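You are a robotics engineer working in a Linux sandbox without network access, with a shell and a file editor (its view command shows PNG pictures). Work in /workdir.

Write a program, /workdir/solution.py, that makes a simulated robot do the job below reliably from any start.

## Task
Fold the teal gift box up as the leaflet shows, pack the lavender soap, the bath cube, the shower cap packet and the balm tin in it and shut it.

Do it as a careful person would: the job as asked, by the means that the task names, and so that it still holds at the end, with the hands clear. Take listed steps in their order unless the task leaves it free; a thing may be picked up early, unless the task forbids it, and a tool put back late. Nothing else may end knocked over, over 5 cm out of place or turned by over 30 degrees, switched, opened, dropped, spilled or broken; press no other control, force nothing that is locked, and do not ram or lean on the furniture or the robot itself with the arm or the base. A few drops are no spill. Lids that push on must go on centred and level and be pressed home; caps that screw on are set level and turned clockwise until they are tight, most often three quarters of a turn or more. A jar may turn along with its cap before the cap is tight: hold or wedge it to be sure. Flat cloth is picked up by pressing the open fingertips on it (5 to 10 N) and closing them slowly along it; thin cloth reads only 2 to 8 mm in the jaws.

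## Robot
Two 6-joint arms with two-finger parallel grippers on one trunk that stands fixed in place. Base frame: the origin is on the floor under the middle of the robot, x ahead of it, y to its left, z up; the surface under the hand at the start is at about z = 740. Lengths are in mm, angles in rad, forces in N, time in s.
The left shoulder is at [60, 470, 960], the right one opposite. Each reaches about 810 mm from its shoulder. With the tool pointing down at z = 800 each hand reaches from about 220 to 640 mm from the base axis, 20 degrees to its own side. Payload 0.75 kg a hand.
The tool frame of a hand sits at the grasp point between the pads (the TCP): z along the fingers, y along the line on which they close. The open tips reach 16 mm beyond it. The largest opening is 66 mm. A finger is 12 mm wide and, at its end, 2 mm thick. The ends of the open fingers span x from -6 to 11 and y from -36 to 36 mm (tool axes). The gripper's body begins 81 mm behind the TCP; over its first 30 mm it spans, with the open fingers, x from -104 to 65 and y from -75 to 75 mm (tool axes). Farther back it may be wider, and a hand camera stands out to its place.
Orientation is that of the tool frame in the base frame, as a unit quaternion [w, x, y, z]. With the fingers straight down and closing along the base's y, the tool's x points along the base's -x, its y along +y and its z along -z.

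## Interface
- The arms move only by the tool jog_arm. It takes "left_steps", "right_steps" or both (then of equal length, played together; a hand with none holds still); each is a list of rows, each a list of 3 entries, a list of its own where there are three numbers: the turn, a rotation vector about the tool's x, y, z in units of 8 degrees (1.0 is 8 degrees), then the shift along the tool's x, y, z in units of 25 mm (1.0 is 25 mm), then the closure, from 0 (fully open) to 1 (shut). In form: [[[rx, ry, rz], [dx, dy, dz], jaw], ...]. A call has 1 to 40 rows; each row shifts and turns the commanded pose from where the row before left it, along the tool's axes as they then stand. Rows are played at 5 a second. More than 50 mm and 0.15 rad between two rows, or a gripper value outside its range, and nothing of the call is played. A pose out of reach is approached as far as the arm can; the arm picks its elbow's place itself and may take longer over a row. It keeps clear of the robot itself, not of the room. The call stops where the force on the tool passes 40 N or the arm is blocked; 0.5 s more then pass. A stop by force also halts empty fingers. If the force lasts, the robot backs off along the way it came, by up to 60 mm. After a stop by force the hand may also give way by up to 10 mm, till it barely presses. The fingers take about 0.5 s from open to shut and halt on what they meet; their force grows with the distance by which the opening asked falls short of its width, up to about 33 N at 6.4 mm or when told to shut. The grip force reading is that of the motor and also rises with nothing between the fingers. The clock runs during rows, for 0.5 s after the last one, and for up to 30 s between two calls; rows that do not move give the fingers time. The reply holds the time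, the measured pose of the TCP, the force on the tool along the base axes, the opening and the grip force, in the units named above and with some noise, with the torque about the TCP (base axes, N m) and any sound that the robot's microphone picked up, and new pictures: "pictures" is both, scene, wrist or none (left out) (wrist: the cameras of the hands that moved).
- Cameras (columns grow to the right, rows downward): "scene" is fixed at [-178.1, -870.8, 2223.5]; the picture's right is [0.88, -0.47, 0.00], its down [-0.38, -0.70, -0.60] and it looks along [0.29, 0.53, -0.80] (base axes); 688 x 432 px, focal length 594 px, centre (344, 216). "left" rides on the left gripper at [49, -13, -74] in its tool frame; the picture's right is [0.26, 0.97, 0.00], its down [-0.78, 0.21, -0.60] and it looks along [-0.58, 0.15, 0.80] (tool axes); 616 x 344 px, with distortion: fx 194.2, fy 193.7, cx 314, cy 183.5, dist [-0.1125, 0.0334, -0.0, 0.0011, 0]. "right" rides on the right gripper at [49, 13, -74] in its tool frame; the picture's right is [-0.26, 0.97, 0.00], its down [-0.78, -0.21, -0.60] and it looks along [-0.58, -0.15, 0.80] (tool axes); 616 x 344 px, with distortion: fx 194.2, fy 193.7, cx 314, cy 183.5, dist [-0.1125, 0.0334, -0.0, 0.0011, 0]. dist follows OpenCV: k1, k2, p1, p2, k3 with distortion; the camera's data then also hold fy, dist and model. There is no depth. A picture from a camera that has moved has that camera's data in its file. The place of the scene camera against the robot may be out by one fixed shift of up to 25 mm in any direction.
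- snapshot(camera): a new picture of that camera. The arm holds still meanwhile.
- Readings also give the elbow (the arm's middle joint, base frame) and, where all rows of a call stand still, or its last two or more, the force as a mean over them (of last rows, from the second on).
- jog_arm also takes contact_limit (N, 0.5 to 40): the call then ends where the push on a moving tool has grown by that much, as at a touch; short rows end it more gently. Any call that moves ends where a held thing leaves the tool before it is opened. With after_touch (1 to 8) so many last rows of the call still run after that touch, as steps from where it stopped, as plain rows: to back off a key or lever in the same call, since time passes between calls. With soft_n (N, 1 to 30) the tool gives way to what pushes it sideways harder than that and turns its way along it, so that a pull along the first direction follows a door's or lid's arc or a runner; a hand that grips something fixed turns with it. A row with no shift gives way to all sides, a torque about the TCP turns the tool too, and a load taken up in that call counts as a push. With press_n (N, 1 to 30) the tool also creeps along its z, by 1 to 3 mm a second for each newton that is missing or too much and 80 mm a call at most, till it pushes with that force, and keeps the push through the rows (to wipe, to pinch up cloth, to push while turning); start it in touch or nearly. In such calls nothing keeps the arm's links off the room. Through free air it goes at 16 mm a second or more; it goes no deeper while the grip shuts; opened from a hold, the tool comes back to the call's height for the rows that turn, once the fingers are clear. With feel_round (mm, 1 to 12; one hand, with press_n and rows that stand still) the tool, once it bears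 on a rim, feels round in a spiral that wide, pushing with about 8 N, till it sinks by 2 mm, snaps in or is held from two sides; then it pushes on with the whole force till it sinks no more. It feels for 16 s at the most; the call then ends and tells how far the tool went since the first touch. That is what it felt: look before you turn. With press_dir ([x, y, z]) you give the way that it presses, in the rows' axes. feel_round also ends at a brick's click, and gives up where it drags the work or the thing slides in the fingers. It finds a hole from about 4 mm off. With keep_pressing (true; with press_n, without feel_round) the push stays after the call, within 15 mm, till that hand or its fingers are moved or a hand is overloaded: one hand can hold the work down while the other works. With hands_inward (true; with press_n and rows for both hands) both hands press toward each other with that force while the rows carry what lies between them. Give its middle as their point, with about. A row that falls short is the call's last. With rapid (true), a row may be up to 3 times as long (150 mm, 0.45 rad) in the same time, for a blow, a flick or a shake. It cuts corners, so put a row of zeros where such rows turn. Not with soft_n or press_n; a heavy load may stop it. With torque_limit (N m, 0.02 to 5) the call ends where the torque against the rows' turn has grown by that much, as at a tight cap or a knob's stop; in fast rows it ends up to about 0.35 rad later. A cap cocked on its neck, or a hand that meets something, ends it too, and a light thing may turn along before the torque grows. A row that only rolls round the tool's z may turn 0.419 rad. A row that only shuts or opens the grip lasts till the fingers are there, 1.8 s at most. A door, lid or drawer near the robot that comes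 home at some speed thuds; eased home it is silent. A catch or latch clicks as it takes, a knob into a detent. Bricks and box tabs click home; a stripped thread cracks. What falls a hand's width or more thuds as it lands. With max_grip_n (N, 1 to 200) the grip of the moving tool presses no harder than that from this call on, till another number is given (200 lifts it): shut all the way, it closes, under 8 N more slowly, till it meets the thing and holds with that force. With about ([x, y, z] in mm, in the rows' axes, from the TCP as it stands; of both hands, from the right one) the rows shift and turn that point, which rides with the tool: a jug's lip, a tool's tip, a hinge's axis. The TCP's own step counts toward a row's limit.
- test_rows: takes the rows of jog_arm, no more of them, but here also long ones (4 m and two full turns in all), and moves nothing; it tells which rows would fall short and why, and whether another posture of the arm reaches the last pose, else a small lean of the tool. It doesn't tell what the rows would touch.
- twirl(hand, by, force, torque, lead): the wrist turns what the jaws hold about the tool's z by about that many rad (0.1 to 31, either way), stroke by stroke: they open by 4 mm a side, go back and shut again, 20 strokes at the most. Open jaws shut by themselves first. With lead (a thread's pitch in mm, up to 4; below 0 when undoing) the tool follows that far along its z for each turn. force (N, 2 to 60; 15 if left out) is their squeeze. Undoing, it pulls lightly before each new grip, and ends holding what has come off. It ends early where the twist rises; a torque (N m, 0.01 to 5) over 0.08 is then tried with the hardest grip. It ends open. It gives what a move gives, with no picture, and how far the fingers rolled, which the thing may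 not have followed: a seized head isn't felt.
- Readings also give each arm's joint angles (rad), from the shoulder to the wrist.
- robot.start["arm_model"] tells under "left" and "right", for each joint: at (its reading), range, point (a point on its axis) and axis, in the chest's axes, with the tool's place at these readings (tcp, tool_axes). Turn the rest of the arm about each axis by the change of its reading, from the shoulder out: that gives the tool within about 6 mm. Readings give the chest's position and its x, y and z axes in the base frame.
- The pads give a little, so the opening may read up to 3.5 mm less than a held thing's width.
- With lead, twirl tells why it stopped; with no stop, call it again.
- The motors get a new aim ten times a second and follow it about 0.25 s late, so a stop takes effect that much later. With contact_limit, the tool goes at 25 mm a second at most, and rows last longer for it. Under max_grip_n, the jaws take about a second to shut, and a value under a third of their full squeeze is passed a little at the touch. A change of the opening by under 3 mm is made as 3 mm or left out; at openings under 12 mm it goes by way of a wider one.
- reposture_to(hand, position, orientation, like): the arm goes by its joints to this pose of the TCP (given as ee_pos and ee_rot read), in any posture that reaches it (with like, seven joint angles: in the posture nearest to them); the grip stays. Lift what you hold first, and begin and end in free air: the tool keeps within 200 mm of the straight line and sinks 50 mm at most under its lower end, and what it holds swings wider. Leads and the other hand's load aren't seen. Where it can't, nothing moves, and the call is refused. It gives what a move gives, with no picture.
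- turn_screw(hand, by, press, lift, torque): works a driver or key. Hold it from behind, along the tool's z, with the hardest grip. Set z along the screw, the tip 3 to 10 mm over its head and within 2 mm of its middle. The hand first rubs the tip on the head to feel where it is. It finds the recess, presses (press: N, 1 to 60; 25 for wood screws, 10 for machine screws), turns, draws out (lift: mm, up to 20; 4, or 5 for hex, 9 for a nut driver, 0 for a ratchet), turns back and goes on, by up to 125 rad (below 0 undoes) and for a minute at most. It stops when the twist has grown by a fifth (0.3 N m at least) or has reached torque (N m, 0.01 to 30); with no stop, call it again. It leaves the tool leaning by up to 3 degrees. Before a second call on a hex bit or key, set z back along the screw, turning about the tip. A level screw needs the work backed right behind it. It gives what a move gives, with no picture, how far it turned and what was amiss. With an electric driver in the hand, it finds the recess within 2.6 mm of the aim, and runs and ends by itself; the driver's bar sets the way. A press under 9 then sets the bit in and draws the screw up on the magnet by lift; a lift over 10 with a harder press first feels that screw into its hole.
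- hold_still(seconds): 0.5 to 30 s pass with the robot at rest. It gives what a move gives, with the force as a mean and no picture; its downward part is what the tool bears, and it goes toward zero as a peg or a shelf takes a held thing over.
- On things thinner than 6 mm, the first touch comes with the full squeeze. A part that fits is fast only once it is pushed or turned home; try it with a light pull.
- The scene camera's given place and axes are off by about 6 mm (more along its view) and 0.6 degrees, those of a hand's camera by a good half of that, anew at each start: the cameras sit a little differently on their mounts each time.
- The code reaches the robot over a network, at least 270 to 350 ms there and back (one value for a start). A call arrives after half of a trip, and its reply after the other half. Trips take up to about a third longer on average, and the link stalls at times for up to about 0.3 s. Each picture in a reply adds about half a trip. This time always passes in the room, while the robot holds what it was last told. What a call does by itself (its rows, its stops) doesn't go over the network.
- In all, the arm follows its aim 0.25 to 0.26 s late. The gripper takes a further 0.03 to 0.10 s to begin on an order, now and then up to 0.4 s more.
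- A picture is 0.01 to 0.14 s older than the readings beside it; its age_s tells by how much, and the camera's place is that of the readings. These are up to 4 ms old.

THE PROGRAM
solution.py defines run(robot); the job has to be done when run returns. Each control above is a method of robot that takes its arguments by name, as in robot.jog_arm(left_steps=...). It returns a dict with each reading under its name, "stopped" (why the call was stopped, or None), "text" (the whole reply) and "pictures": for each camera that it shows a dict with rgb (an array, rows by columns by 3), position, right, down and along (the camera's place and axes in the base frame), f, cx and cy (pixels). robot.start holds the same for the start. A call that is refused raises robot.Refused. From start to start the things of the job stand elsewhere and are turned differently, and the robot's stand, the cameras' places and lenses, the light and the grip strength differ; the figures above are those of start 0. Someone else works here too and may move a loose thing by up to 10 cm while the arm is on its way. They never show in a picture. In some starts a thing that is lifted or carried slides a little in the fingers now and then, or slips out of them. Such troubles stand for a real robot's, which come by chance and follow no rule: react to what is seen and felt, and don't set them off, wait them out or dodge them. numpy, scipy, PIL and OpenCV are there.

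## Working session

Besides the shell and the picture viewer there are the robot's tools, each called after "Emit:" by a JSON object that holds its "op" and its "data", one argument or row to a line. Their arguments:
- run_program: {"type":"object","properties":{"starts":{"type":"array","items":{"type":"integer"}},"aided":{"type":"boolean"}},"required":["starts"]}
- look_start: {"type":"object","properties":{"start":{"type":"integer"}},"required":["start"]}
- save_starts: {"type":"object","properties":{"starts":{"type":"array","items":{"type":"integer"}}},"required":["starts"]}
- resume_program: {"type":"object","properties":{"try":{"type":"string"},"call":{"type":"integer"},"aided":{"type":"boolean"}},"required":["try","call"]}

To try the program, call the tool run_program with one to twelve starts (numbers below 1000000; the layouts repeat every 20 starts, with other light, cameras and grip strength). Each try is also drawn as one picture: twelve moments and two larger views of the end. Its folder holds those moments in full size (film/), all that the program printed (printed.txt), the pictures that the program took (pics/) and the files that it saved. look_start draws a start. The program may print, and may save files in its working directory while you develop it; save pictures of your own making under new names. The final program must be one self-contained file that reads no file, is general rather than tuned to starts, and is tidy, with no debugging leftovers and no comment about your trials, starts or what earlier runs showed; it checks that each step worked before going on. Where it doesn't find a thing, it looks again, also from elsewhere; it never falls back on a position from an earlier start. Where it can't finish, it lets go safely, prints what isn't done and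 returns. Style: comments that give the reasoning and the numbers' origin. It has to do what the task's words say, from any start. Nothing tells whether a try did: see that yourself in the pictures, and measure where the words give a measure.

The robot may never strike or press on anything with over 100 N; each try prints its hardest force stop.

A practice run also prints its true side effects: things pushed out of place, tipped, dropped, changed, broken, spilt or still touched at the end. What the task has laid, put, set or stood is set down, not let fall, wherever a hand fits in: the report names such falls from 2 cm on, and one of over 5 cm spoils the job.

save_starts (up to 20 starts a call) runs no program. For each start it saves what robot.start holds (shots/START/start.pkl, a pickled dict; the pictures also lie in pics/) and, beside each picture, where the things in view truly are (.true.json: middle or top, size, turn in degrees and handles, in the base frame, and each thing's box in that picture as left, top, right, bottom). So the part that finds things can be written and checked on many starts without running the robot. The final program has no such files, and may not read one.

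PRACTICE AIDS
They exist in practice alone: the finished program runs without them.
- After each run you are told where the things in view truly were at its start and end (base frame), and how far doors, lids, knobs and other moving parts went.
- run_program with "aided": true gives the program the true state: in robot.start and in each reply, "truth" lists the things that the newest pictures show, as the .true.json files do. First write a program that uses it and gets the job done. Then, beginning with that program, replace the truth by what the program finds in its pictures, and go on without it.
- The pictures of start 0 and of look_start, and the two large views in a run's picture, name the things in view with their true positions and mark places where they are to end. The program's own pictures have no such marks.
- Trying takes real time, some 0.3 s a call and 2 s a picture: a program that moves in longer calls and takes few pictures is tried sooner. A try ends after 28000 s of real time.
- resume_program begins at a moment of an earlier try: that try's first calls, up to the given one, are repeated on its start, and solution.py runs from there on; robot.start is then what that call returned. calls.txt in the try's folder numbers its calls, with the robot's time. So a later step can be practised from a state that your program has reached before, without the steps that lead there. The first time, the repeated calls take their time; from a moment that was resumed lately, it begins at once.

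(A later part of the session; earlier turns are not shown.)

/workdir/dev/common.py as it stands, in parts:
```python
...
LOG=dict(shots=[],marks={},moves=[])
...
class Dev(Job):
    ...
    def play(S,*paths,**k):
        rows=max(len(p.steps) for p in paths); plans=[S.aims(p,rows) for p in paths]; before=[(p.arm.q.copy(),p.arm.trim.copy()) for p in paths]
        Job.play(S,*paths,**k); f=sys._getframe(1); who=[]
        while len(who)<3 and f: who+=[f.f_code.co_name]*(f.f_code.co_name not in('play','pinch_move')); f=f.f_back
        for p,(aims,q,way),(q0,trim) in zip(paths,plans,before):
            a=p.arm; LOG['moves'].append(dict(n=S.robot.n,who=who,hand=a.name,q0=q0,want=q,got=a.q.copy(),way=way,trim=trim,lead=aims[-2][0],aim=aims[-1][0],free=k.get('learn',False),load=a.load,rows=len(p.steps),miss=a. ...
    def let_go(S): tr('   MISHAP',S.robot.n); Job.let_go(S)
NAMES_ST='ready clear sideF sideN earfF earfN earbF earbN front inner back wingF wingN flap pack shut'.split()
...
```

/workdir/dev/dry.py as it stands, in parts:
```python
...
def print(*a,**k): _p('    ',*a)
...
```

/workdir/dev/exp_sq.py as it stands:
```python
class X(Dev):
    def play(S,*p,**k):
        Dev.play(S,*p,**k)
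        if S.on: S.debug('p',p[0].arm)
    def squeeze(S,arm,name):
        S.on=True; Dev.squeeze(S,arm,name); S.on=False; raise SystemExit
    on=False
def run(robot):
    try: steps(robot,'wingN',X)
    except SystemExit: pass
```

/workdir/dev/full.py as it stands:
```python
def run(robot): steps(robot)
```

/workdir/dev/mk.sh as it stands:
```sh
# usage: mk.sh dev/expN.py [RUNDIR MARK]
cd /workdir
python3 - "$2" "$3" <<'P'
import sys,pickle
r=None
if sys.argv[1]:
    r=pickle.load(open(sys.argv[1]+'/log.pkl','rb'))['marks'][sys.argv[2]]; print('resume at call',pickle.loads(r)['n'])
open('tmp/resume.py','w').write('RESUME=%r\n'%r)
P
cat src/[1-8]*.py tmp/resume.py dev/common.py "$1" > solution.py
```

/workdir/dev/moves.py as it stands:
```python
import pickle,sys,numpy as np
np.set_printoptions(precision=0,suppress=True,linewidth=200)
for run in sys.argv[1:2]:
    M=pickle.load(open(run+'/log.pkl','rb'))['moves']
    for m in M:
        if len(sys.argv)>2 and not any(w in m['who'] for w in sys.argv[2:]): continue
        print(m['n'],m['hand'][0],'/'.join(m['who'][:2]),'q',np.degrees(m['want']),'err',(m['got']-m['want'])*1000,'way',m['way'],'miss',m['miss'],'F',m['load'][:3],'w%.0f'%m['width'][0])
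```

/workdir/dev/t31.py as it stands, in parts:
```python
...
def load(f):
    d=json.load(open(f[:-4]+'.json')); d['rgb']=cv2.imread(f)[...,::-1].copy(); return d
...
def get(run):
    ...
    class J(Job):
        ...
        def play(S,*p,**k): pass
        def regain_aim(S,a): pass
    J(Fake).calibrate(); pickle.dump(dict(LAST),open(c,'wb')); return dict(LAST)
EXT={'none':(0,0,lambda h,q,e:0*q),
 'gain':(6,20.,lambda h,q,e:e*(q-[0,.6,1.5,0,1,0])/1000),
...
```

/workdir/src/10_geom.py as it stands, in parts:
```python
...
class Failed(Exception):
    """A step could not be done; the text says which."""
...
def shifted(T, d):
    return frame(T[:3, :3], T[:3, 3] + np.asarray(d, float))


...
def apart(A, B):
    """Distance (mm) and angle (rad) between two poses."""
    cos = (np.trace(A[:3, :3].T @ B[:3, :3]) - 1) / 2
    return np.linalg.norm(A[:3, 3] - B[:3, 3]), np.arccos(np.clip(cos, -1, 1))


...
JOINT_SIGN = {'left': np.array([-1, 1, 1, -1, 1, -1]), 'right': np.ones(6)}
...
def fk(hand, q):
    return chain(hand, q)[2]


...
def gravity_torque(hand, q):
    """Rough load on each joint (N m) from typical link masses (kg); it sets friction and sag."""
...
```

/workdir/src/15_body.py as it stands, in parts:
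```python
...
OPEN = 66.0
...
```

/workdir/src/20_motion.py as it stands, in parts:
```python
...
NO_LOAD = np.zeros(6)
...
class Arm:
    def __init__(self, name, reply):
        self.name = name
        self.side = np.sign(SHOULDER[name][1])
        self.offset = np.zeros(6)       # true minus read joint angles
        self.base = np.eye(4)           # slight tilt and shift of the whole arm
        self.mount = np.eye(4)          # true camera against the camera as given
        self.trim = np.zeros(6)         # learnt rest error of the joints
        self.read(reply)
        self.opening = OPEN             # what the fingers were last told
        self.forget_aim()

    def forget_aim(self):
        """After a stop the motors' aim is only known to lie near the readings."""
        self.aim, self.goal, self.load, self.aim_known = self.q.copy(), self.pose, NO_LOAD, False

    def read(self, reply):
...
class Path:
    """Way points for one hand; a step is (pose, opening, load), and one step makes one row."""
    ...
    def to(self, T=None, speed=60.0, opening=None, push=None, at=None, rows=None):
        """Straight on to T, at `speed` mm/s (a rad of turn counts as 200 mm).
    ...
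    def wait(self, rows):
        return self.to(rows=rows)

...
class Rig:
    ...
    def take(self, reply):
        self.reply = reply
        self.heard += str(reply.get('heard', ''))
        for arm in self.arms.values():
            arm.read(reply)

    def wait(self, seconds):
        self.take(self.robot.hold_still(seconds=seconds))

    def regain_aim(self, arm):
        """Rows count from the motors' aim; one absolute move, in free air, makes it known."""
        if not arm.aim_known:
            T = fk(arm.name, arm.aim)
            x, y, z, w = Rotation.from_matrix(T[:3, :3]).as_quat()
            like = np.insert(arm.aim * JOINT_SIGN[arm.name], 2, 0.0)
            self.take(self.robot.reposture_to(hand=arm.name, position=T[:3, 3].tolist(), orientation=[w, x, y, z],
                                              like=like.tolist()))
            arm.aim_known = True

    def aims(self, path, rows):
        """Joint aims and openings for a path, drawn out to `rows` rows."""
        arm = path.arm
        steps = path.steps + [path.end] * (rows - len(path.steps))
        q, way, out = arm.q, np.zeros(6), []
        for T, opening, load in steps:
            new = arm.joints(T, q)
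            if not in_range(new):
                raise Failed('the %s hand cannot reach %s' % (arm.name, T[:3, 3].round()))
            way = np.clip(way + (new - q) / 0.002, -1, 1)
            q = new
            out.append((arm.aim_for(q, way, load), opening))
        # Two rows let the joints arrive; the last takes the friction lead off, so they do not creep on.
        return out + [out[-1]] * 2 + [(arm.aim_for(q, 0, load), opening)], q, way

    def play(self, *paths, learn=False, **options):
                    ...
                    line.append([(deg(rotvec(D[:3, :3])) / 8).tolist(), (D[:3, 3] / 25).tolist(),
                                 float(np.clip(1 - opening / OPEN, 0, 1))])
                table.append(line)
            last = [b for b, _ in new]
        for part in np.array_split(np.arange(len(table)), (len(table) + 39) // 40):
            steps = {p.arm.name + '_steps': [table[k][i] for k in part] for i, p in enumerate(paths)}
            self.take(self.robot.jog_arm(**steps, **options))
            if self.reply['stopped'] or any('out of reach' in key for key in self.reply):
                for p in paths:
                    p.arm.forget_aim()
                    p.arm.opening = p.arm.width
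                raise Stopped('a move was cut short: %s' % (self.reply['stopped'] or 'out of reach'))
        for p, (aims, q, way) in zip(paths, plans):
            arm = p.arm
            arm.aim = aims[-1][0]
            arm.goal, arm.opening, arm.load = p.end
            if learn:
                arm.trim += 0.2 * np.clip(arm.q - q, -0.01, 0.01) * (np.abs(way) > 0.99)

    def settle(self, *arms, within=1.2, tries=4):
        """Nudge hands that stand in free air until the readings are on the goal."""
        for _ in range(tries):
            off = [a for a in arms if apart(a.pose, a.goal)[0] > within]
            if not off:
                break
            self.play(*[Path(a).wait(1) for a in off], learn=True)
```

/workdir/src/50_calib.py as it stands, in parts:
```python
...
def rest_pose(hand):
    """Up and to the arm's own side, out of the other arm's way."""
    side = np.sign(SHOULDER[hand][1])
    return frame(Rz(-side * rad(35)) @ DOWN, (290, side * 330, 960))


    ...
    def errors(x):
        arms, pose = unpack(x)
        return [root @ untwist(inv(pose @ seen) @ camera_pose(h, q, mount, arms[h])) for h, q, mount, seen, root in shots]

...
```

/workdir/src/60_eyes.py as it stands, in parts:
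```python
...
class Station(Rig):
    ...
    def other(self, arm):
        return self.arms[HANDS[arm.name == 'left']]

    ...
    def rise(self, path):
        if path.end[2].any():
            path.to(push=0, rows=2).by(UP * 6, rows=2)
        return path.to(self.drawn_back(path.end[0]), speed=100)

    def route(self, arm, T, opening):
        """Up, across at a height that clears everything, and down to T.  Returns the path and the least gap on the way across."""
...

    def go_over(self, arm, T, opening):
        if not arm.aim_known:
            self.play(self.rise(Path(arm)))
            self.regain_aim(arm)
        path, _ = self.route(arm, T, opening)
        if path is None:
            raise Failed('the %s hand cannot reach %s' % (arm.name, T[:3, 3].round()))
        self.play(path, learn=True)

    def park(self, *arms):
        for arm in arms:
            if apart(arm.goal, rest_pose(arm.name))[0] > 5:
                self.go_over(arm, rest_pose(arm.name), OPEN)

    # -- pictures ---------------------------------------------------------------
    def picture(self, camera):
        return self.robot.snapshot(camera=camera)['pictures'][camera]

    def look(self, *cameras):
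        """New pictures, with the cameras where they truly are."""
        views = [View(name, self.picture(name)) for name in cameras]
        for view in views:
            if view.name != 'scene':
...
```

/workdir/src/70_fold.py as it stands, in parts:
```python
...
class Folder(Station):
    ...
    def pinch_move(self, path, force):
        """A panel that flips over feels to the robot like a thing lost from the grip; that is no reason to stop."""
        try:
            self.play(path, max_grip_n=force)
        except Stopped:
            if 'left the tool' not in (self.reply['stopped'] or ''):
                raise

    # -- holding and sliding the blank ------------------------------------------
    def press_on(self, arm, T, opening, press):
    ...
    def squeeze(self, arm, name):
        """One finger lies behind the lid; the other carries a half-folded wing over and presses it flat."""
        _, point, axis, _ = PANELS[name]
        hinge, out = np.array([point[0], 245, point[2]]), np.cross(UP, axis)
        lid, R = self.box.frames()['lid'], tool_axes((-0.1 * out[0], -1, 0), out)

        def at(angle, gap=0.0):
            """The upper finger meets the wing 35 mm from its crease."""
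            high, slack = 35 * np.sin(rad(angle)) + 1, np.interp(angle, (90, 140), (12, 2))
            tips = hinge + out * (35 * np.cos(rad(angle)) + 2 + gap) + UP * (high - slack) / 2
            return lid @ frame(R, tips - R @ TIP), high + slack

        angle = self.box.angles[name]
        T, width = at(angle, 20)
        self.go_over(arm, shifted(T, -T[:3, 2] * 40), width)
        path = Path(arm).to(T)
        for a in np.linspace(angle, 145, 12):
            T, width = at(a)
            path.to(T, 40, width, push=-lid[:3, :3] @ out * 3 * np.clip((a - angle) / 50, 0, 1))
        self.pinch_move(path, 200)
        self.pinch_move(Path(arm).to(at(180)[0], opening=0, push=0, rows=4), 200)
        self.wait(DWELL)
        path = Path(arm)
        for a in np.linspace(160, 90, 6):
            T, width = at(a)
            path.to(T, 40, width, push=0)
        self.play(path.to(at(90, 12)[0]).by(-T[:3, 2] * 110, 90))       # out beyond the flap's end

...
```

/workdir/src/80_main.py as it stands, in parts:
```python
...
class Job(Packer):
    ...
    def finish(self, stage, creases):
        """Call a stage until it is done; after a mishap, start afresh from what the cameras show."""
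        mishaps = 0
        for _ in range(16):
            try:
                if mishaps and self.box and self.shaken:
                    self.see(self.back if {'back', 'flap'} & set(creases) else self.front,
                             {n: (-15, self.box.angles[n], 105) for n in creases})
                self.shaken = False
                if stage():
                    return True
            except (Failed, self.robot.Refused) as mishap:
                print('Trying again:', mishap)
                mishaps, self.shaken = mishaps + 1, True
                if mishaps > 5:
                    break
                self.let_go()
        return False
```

```bash
cd /workdir; cat runs/050_start6/trace.txt | cut -c1-170; python3 dev/moves.py runs/050_start6 lift_from_flat | cut -c1-200; sh dev/mk.sh dev/exp_sq.py runs/046_start0 wingF
```

```text
[92]#0 v2 399,48,174 !off [3.2 0.9] tilt 0 
[101]#1 v2 387,48,179 
[112]#2 v3 386,53,178 side-:0
[121]#3 v3 387,56,178 side-:5
[132]#4 v3 367,68,175 side-:15
[142]#5 v3 365,66,177 !off [3.4 0.4] tilt 0 side-:88 ear_f-:-7 ear_b-:-8
== mark sideF call 143 t 449.3
103 l go_over/lift_from_flat q [-37.  59.  51.  -9.  68.  57.] err [ -1.   8. -14.  -1.  10.  -2.] way [-1.  1. -1. -1. -1.  1.] miss [ 0. -1. -0.] F [0. 0. 0.] w66
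104 l settle/lift_from_flat q [-37.  59.  51.  -9.  68.  57.] err [-1. -5.  7.  1. -3.  2.] way [ 1. -1.  1.  0. -1.  1.] miss [-1.  0.  1.] F [0. 0. 0.] w66
105 l lift_from_flat/start_crease q [-37.  60.  51.  -9.  67.  57.] err [ -9.  -3.   2.  26.  -4. -12.] way [ 0.  1. -1. -1. -1. -0.] miss [ 0. -0.  1.] F [  0.   0. -20.] w66
106 l lift_from_flat/start_crease q [-37.  59.  52.  -9.  66.  57.] err [ -9. -10.  16.  29.  -8. -12.] way [ 0. -1.  1. -1. -1.  1.] miss [-1.  1.  0.] F [  0.   0. -20.] w58
107 l lift_from_flat/start_crease q [-47.  42.  92.  55.  23.  -2.] err [  2.  -5.  13. -57.   7.  11.] way [-1. -1.  1.  1. -1. -1.] miss [-6.  5. -4.] F [  0.   0. -20.] w41
108 l lift_from_flat/start_crease q [-38.  47.  57.  -8.  72.  55.] err [ 1.  2. -3. -1. -1.  1.] way [ 1.  1. -1. -1.  1.  1.] miss [ 1. -0.  0.] F [0. 0. 0.] w66
113 l go_over/lift_from_flat q [-36.  59.  52.  -9.  67.  58.] err [-0.  2. -5. -2.  8.  1.] way [-1.  1. -1. -1. -1.  1.] miss [-1. -0.  0.] F [0. 0. 0.] w66
114 l lift_from_flat/start_crease q [-36.  59.  52.  -9.  66.  58.] err [ -7.  -7.  10.  29.  -5. -15.] way [ 0.  1.  1.  0. -1.  1.] miss [-0.  2.  0.] F [  0.   0. -20.] w66
115 l lift_from_flat/start_crease q [-36.  59.  53.  -9.  66.  58.] err [ -7. -12.  21.  31. -10. -11.] way [ 0. -1.  1. -1. -1.  1.] miss [-1.  3.  0.] F [  0.   0. -20.] w58
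116 l lift_from_flat/start_crease q [-47.  42.  93.  55.  22.  -2.] err [  1.  -7.  16. -57.  11.  13.] way [-1. -1.  1.  1. -1. -1.] miss [-6.  6. -4.] F [  0.   0. -20.] w42
117 l lift_from_flat/start_crease q [-38.  46.  58.  -8.  71.  55.] err [-0.  1.  0. -0.  1.  2.] way [ 1.  1. -1. -1.  1.  1.] miss [-0.  0. -1.] F [0. 0. 0.] w66
122 l go_over/lift_from_flat q [-36.  58.  53.  -9.  67.  58.] err [ 1.  1. -5. -1.  1.  3.] way [-1.  1. -1. -1. -1.  1.] miss [ 1. -0.  1.] F [0. 0. 0.] w66
123 l settle/lift_from_flat q [-36.  58.  53.  -9.  67.  58.] err [ 1. -0.  1.  1. -0. -6.] way [-0. -1.  1.  0. -1. -1.] miss [ 0.  1. -0.] F [0. 0. 0.] w66
124 l lift_from_flat/start_crease q [-36.  59.  53.  -9.  66.  58.] err [ -8.  -3.   3.  31.  -4. -15.] way [-0.  1. -1. -1. -1.  1.] miss [1. 1. 0.] F [  0.   0. -20.] w66
125 l lift_from_flat/start_crease q [-36.  57.  55.  -9.  64.  58.] err [ -4.  -9.  14.  27.  -2. -10.] way [ 1. -1.  1. -1. -1.  1.] miss [-1.  4.  0.] F [  0.   0. -20.] w66
126 l lift_from_flat/start_crease q [-36.  57.  56.  -9.  63.  58.] err [ -7. -10.  18.  29.   1. -11.] way [ 0. -1.  1. -1. -1.  1.] miss [-2.  4.  0.] F [  0.   0. -20.] w57
127 l lift_from_flat/start_crease q [-46.  41.  94.  56.  22.  -2.] err [ 11.  -9.  13. -51.   2.  13.] way [-1. -1.  1.  1. -1. -1.] miss [-1.  8. -1.] F [  0.   0. -20.] w48
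128 l lift_from_flat/start_crease q [-37.  46.  59.  -8.  71.  56.] err [-3. -0.  1. -0. -1.  0.] way [ 1.  1. -1. -1.  1.  1.] miss [-1. -1. -0.] F [0. 0. 0.] w66
resume at call 462
```

Emit:
{"op": "resume_program", "data": {
  "try": "046_start0",
  "call": 462,
  "aided": true
}}

```text
start 0: the program ran to its end; ended at 1693 s after 20 calls; force stops 0; side effects: guest box is still touched; picture: runs/051_start0/film.png
truly, at the start (base frame, mm): teal gift box middle [371.0, 22.0, 741.0], turned -149.0 degrees; lavender soap middle [511.0, 389.0, 751.0], turned -59.0 degrees; teal gift box inside top [371.0, 21.0, 742.0], turned -149.0 degrees; bath cube middle [369.0, -318.0, 752.0], turned 39.0 degrees; shower cap packet middle [520.0, -380.0, 749.0], turned -158.0 degrees; balm tin middle [269.0, 344.0, 750.0], turned 25.0 degrees; teal gift box left front ear middle [421.0, 176.0, 741.0], turned to -0.0 degrees (shut 90.0, open 0.0); teal gift box wall top middle [302.0, 138.0, 741.0], turned to -0.0 degrees (shut 90.0, open 0.0); teal gift box front wall middle [317.0, 113.0, 741.0], turned to -0.0 degrees (shut 90.0, open 0.0); teal gift box inner wall middle [288.0, 162.0, 741.0], turned to -0.0 degrees (shut 90.0, open 0.0); teal gift box right back ear middle [320.0, -130.0, 741.0], turned to 0.0 degrees (shut 90.0, open 0.0); teal gift box left side middle [476.0, 85.0, 741.0], turned to 0.0 degrees (shut 90.0, open 0.0); teal gift box back wall middle [425.0, -68.0, 741.0], turned to -0.0 degrees (shut 90.0, open 0.0); teal gift box right side middle [266.0, -40.0, 741.0], turned to 0.0 degrees (shut 90.0, open 0.0); teal gift box right lid wing middle [382.0, -217.0, 741.0], turned to 0.0 degrees (shut 90.0, open 0.0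); teal gift box lid middle [477.0, -156.0, 741.0], turned to 0.0 degrees (shut 90.0, open 0.0)
truly, at the end (base frame, mm): teal gift box middle [391.0, 48.0, 741.0], turned 178.0 degrees; lavender soap middle [511.0, 389.0, 751.0], turned -59.0 degrees; teal gift box inside top [391.0, 47.0, 742.0], turned 178.0 degrees; bath cube middle [415.0, -508.0, 752.0], turned 1.0 degrees; shower cap packet middle [543.0, -446.0, 749.0], turned -179.0 degrees; balm tin middle [269.0, 344.0, 750.0], turned 25.0 degrees; teal gift box inner wall middle [393.0, 122.0, 768.0], turned to 93.0 degrees (shut 90.0, open 0.0); teal gift box wall top middle [393.0, 125.0, 793.0], turned to 86.2 degrees (shut 90.0, open 0.0); teal gift box left side middle [487.0, 45.0, 767.0], turned to 89.1 degrees (shut 90.0, open 0.0); teal gift box right side middle [295.0, 50.0, 767.0], turned to 89.1 degrees (shut 90.0, open 0.0); teal gift box back wall middle [388.0, -52.0, 757.0], turned to 37.7 degrees (shut 90.0, open 0.0); teal gift box left back ear middle [457.0, -31.0, 767.0], turned to 90.6 degrees (shut 90.0, open 0.0); teal gift box right back ear middle [320.0, -27.0, 767.0], turned to 91.5 degrees (shut 90.0, open 0.0); teal gift box lid flap middle [383.0, -217.0, 870.0], turned to 5.5 degrees (shut 90.0, open 0.0); teal gift box right lid wing middle [285.0, -126.0, 832.0], turned to 64.4 degrees (shut 90.0, open 0.0); teal gift box lid middle [386.0, -136.0, 815.0], turned to -4.2 degrees (shut 90.0, open 0.0)
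truly, parts that move: teal gift box left front ear turns from 90 (shut) to 0 (open) degrees: -0 at the start, -0 to 89.6 on the way, 89.6 at the end; teal gift box wall top turns from 90 (shut) to 0 (open) degrees: -0 at the start, -0 to 86.4 on the way, 86.2 at the end; teal gift box front wall turns from 90 (shut) to 0 (open) degrees: -0 at the start, -0 to -0 on the way, -0 at the end; teal gift box inner wall turns from 90 (shut) to 0 (open) degrees: -0 at the start, -0 to 93 on the way, 93 at the end; teal gift box right back ear turns from 90 (shut) to 0 (open) degrees: 0 at the start, 0 to 91.6 on the way, 91.5 at the end; teal gift box left side turns from 90 (shut) to 0 (open) degrees: 0 at the start, 0 to 89.1 on the way, 89.1 at the end; teal gift box back wall turns from 90 (shut) to 0 (open) degrees: -0 at the start, -0 to 49.4 on the way, 37.7 at the end; teal gift box right side turns from 90 (shut) to 0 (open) degrees: 0 at the start, 0 to 89.1 on the way, 89.1 at the end
```

```bash
cd /workdir; python3 dev/moves.py runs/051_start0 | cut -c1-200; python3 - <<'E'
exec(open('/workdir/dev/lib.py').read())
M=pickle.load(open('runs/051_start0/log.pkl','rb'))['moves']
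for m in M: print(m['who'][0],gravity_torque(m['hand'],m['want']),(m['lead']-m['want'])*1000,m['trim']*1000)
E
```

```text
463 r go_over/bend q [ 14. -10. 158.  86.  49. -49.] err [ 22.  16.   6.  37.  21. -26.] way [-1.  1.  1.  1. -1. -1.] miss [-5.  7.  1.] F [0. 0. 0.] w44
464 r bend/wing_in q [ 37.  13. 149. 122.  44. -71.] err [ 24.  19. -18.  14.  31.   4.] way [ 1.  1. -1.  1. -1. -1.] miss [-3. 11.  3.] F [0. 0. 0.] w1
465 r bend/wing_in q [ 32.  12. 134.  87.  41.  74.] err [ 11.   7.  -5.  19.  14. -31.] way [-1.  1. -1. -1.  1.  1.] miss [-3.  6.  2.] F [0. 0. 0.] w1
467 r bend/wing_in q [ 30.  -1. 145.  86.  39.  30.] err [  4.  12.   0.  23.  21. -28.] way [-1. -1.  1. -1.  1.  1.] miss [-3.  4. -0.] F [0. 0. 0.] w34
470 r go_over/see q [ 35.   5. 103.   6.  67. -54.] err [ -6.  -8.  11. -18. -13.  24.] way [ 1.  1.  1.  1. -1. -1.] miss [ 3. -5. -0.] F [0. 0. 0.] w66
472 r go_over/squeeze q [ 34.   0. 153. 110.  39. -58.] err [ 19.  12.  -4.  39.  33. -28.] way [-1.  1.  1.  1.  1. -1.] miss [-3.  8.  4.] F [0. 0. 0.] w45
474 r squeeze/squeeze q [ 31.  14. 139. 107.  40. -57.] err [-11.   8. -11.  42.  29.  -7.] way [-1.  1. -1. -1.  1.  1.] miss [9. 3. 6.] F [ 3. -0.  0.] w23
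476 r squeeze/squeeze q [ 29.  16. 138. 106.  42. -59.] err [ 3.  7. -9. 17. 34. -9.] way [-1.  1. -1. -1.  1. -1.] miss [1. 6. 5.] F [0. 0. 0.] w1
479 r squeeze/squeeze q [ 17. -12. 153.  81.  47. -39.] err [ 12.  16.   6.  29.  17. -21.] way [-1. -1.  1. -1.  1.  1.] miss [-4.  5. -1.] F [0. 0. 0.] w48
go_over [ 0.   2.8  2.7 -0.3 -0.5  0.2] [ -2.6  38.  -10.8 -43.9   8.   19.3] [  0.1 -35.9  14.3  50.  -11.3 -24.3]
bend [ 0.   4.7  1.9 -0.1 -0.7  0.2] [  0.4  33.7 -27.  -47.7   7.4  21.3] [  2.1 -33.9  15.5  52.   -9.3 -26.3]
bend [ 0.   5.2  2.5 -0.3 -0.4 -0.1] [ -4.6  33.1 -27.  -52.8  16.3  31.3] [  2.1 -33.9  15.5  52.   -9.3 -26.3]
bend [ 0.   4.1  2.9 -0.3 -0.3  0.1] [ -4.6   9.4 -12.  -53.1  15.7  31.3] [  2.1 -33.9  15.5  52.   -9.3 -26.3]
go_over [ 0.   6.1  4.2 -0.2  0.2 -0. ] [  0.4  32.1 -12.  -46.7   3.2  21.3] [  2.1 -33.9  15.5  52.   -9.3 -26.3]
go_over [ 0.   3.9  2.5 -0.2 -0.6  0.2] [ -3.4  36.4 -14.  -45.2  18.8  19.3] [  0.9 -35.5  17.5  50.  -11.3 -24.3]
squeeze [ 0.   5.5  2.5 -0.2 -0.6  0.2] [-27.7  31.3 -32.6 -15.7   8.6  31. ] [  2.9 -33.5  16.7  52.   -9.3 -26.3]
squeeze [ 0.   5.6  2.4 -0.2 -0.6  0.2] [ -5.4  32.3 -28.2 -53.6  16.8  21.3] [  2.9 -33.5  16.7  52.   -9.3 -26.3]
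squeeze [ 0.   3.   3.1 -0.4 -0.4  0.2] [ -5.4  13.3 -13.2 -52.2  16.   31.3] [  2.9 -33.5  16.7  52.   -9.3 -26.3]
```

```bash
cd /workdir; python3 - <<'E'
import pickle,numpy as np
np.set_printoptions(precision=0,suppress=True,linewidth=200)
for r in ('046_start0','046_start12','046_start6','046_start15','045_start19'):
    L=pickle.load(open('runs/%s/log.pkl'%r,'rb'))['marks']; print(r,[l[:52] for l in open('runs/%s/trace.txt'%r) if 'STOP' in l or 'REACH' in l])
    for k,v in L.items():
        d=pickle.loads(v)
        if k in('clear','sideN','earbN','front','inner','back','flap','shut'): print('  %-6s'%k,d['n'],*[a['trim']*1000 for a in d['arms'].values()])
E
```

```text
046_start0 ['   STOP 319 stopped in row 13 (left hand): the held ']
  clear  70 [ 0.  1. -0. -1.  1.  3.] [-1.  2.  1. -1. -2. -2.]
  sideN  193 [ 0. -4.  1. -0.  5. -1.] [ 1.  2.  6. -1. -7. -1.]
  earbN  265 [ 3. -6.  3.  1.  5. -3.] [  1.  -1.  14.  -4. -13.  -1.]
  front  301 [ 3. -8.  7. -0.  5. -1.] [ -1.  -2.  14.   1. -12.  -6.]
  inner  334 [ 2. -8.  9. -1.  2. -1.] [ -2.  -3.  13.   4. -10.  -8.]
  back   442 [ 1. -5.  8. -1.  1.  0.] [  5. -33.  10.  51. -13. -24.]
046_start12 ['   STOP 384 stopped in row 21 (right hand): the held']
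  clear  98 [-1.  1. -1.  3.  2.  1.] [-1.  0. -1.  1.  5. -1.]
  sideN  182 [ 4.  3. -1.  2. -0.  5.] [ 2.  0. -0. -5.  3.  9.]
  earbN  253 [ 5.  5. -5.  1.  2.  4.] [ 2.  1. -2. -3.  5.  6.]
  front  282 [ 7.  6. -6.  3.  3.  3.] [ 3. -1.  2. -5.  1.  7.]
  inner  313 [ 5.  7. -6.  1.  1.  3.] [ 3. -2.  4. -6.  2.  8.]
  back   350 [ 4.  6. -5.  1. -1.  3.] [ 2. -4.  4. -3.  2.  5.]
  flap   405 [ 4.  6. -5.  1. -1.  3.] [ 4.  1. -1. -1. -1.  4.]
  shut   502 [ -3. -26.   4.  -8. -12.  -0.] [ 2.  2.  2. -0. -1.  3.]
046_start6 []
  clear  84 [ 0.  1.  1. -0.  2.  0.] [-0.  1.  2. -2. -2. -0.]
  sideN  298 [-2.  1. -3.  0.  4. -3.] [-4. -2.  6.  3. -0. -9.]
  earbN  373 [-2. -2.  0.  1.  1. -5.] [-1. -3.  9.  0. -3. -2.]
  front  416 [-1. -6.  4.  5.  2. -9.] [-1. -1.  6. -1. -2. -3.]
  inner  447 [-3. -6.  3.  5.  2. -8.] [-1. -1.  6. -1. -1. -2.]
  back   497 [-2. -6.  3.  4.  2. -8.] [-2.  2.  2. -1. -3. -5.]
  flap   544 [-2. -6.  3.  4.  2. -8.] [-3.  5.  4. -0. -2. -5.]
  shut   656 [-3. -7.  5.  2.  6. -4.] [-1.  8. -1. -3. -4. -0.]
046_start15 []
  clear  70 [ 1. -1.  2.  1.  1. -0.] [-1.  5. -2. -0.  3. -2.]
  sideN  170 [ 0.  1.  5. -1. -2.  0.] [-3.  2. -1. -4.  2. -0.]
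  earbN  245 [-2.  4.  1. -2. -3.  1.] [-0. -2.  3. -4.  2. -1.]
  front  293 [-3.  3. -1.  3. -2. -3.] [-2. -3.  3. -4.  4. -2.]
  inner  321 [-4.  2. -0.  3. -3. -5.] [-3. -4.  6. -3.  5. -3.]
  back   371 [-4.  3. -0.  4. -4. -5.] [-1. -5.  8. -3. -0. -1.]
  flap   418 [-4.  3. -0.  4. -4. -5.] [-1. -5.  6. -3.  0. -1.]
  shut   505 [-3.  5.  3.  2. -3. -3.] [ 1. -2.  3. -4.  0.  1.]
045_start19 []
  clear  89 [ 3. -1.  0. -1.  4.  3.] [ 0.  1.  4. -1. -0.  2.]
  sideN  186 [ 4.  1.  2. -4. -0. 10.] [ 2.  1.  2. -4. -2.  7.]
  earbN  243 [ 6.  4.  1. -1.  1.  8.] [ 2.  1.  1. -4. -0.  6.]
  front  282 [ 6.  3. -0.  0.  1.  8.] [ 2.  0.  2. -3. -2.  5.]
  inner  313 [ 6.  5.  0. -0.  2.  9.] [ 3. -0.  5. -3. -1.  4.]
  back   355 [ 7.  4.  1. -0.  2. 10.] [ 4. -2.  8. -4. -5.  7.]
  flap   408 [ 7.  4.  1. -0.  2. 10.] [ 7. -3.  8. -6. -7.  6.]
  shut   590 [ 8. -1.  2. -2.  3. 16.] [ 8.  3.  6. -7. -4.  9.]
```

```bash
cd /workdir; python3 - <<'E'
p='src/20_motion.py'; s=open(p).read()
s=s.replace("""        self.opening = OPEN             # what the fingers were last told
        self.forget_aim()

    def forget_aim(self):
        \"\"\"After a stop the motors' aim is only known to lie near the readings.\"\"\"
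        self.aim, self.goal, self.load, self.aim_known = self.q.copy(), self.pose, NO_LOAD, False
""","""        self.goal, self.opening, self.load = self.pose, OPEN, NO_LOAD       # what the hand is meant to do
        self.forget_aim()

    def forget_aim(self):
        \"\"\"After a stop the motors' aim is only known to lie near the readings.\"\"\"
        self.aim, self.aim_known = self.q.copy(), False
""")
old=s[s.index('    def regain_aim'):s.index('    def aims(')]
new='''    def regain_aim(self, arm):
        """Rows count from the motors' aim; one absolute move, in free air, makes it known."""
        T = fk(arm.name, arm.aim)
        x, y, z, w = Rotation.from_matrix(T[:3, :3]).as_quat()
        like = np.insert(arm.aim * JOINT_SIGN[arm.name], 2, 0.0)
        self.take(self.robot.reposture_to(hand=arm.name, position=T[:3, 3].tolist(), orientation=[w, x, y, z],
                                          like=like.tolist()))
        arm.aim_known = True

'''
s=s.replace(old,new)
s=s.replace("""                for p in paths:
                    p.arm.forget_aim()
                    p.arm.opening = p.arm.width
""","""                for p in paths:
                    p.arm.goal, p.arm.opening, p.arm.load = p.arm.pose, p.arm.width, NO_LOAD
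                # A stop sets the aim of the resting hand to its readings, too.
                for arm in self.arms.values() if self.reply['stopped'] else [p.arm for p in paths]:
                    arm.forget_aim()
""")
s=s.replace("""                arm.trim += 0.2 * np.clip(arm.q - q, -0.01, 0.01) * (np.abs(way) > 0.99)
""","""                arm.trim = np.clip(arm.trim + 0.2 * np.clip(arm.q - q, -0.01, 0.01) * (np.abs(way) > 0.99), -0.012, 0.012)
""")
open(p,'w').write(s)
p='src/60_eyes.py'; s=open(p).read()
old=s[s.index('    def go_over'):s.index('    # -- pictures')]
new='''    def go_over(self, arm, T, opening):
        """A free hand comes to rest within 2 mm or so; far more than that means that the aim has strayed."""
        for _ in range(2):
            if not arm.aim_known:
                self.play(self.rise(Path(arm)))
                self.regain_aim(arm)
            path, _ = self.route(arm, T, opening)
            if path is None:
                raise Failed('the %s hand cannot reach %s' % (arm.name, T[:3, 3].round()))
            self.play(path, learn=True)
            if apart(arm.pose, T)[0] < 6:
                return
            arm.aim_known = False

    def park(self, *arms):
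        for arm in arms:
            if apart(arm.goal, rest_pose(arm.name))[0] > 5:
                self.go_over(arm, rest_pose(arm.name), OPEN)
                self.regain_aim(arm)

'''
s=s.replace(old,new); open(p,'w').write(s)
p='src/70_fold.py'; s=open(p).read()
s=s.replace("""            if 'left the tool' not in (self.reply['stopped'] or ''):
                raise
""","""            if 'left the tool' not in (self.reply['stopped'] or ''):
                raise
            self.play(Path(self.other(path.arm)).wait(1))       # the other hand presses again
""")
s=s.replace("""        self.go_over(arm, shifted(T, -T[:3, 2] * 40), width)
        path = Path(arm).to(T)
        for a in np.linspace(angle, 145, 12):""","""        self.go_over(arm, shifted(T, -T[:3, 2] * 40), width)
        self.settle(arm, within=2)
        path = Path(arm).to(T)
        for a in np.linspace(angle, 145, 12):""")
open(p,'w').write(s)
p='dev/common.py'; s=open(p).read()
s=s.replace("""    def let_go(S):""","""    def regain_aim(S,a):
        q=a.q.copy(); was=a.aim_known; Job.regain_aim(S,a); LOG.setdefault('regain',[]).append((S.robot.n,a.name,was,a.q-q))
    def let_go(S):""")
open(p,'w').write(s)
E
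grep -v spot runs/046_start12/trace.txt | tail -32 | cut -c1-150
```

```text
== mark earbF call 240 t 813.6
[252]#32 v4 386,-5,180 ear_b+:93 side+:88
== mark earbN call 253 t 876.5
[262]#33 v2 393,61,179 
[275]#34 v3 391,56,179 inner:9
[281]#35 v2 392,55,179 front:44 inner:12
== mark front call 282 t 973.8
[292]#36 v3 392,52,179 inner:66 front:39
   SOUND 307 click, click
[312]#37 v2 393,50,178 !off [-2.9 -3.7] tilt 0 front:87
== mark inner call 313 t 1083.3
[329]#38 v3 392,55,178 !off [-2.6 -3.1] tilt 0 flap:4
[340]#39 v3 392,56,178 !off [-2.7 -3.1] tilt 0 flap:22
[349]#40 v3 394,57,178 back:38 lid:-1 flap:25
== mark back call 350 t 1219.2
[359]#41 v3 393,58,178 wing-:64 back:37 lid:-1 flap:14
[372]#42 v4 393,57,177 wing-:104 back:34 lid:-1 flap:17
== mark wingF call 373 t 1326.3
[382]#43 v3 393,56,177 !off [-2.5 -3. ] tilt 0 wing+:66 back:33 lid:-3 flap:8
   STOP 384 stopped in row 21 (right hand): the held thing left the tool; the commanded pose is now the measured one
[395]#44 v4 394,56,175 wing+:103 back:32 lid:-4 flap:9
== mark wingN call 396 t 1426.7
[404]#45 v2 393,57,174 flap:81 back:19 lid:-2
== mark flap call 405 t 1467.4
[424]#47 v2 392,58,174 
[438]#50 v3 394,56,174 !off [-1.3 -3.1] tilt 0 
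[456]#53 v2 393,54,174 !off [-2.4 -4.7] tilt 0 
[469]#56 v3 394,56,174 !off [-1.4 -3.3] tilt 0 
== mark pack call 470 t 1656.1
[481]#58 v3 393,51,-180 lid:50 back:92 flap:65(!68)
[501]#59 v5 393,56,-179 lid:88(!91) back:89 flap:83(!88)
== mark shut call 502 t 1810.8
```

```bash
cd /workdir; sed -i 's/for _ in range(16):/for _ in range(25):/' src/80_main.py; python3 dev/dry.py 0,7 | cut -c1-150; sh dev/mk.sh dev/full.py
```

```text
0 657s cap0/15 cub0/15 soa0/71 cub12/127 tin0/67 cap0/127 | joint 49 pack/move_item
7 692s tin0/15 cap0/15 soa0/128 cub0/67 tin12/127 cap0/71 | plat 13 shut/shut_lid | leaf -10 wingF/bend | joint 41 pack/move_item | q4 172 inner/bend
```

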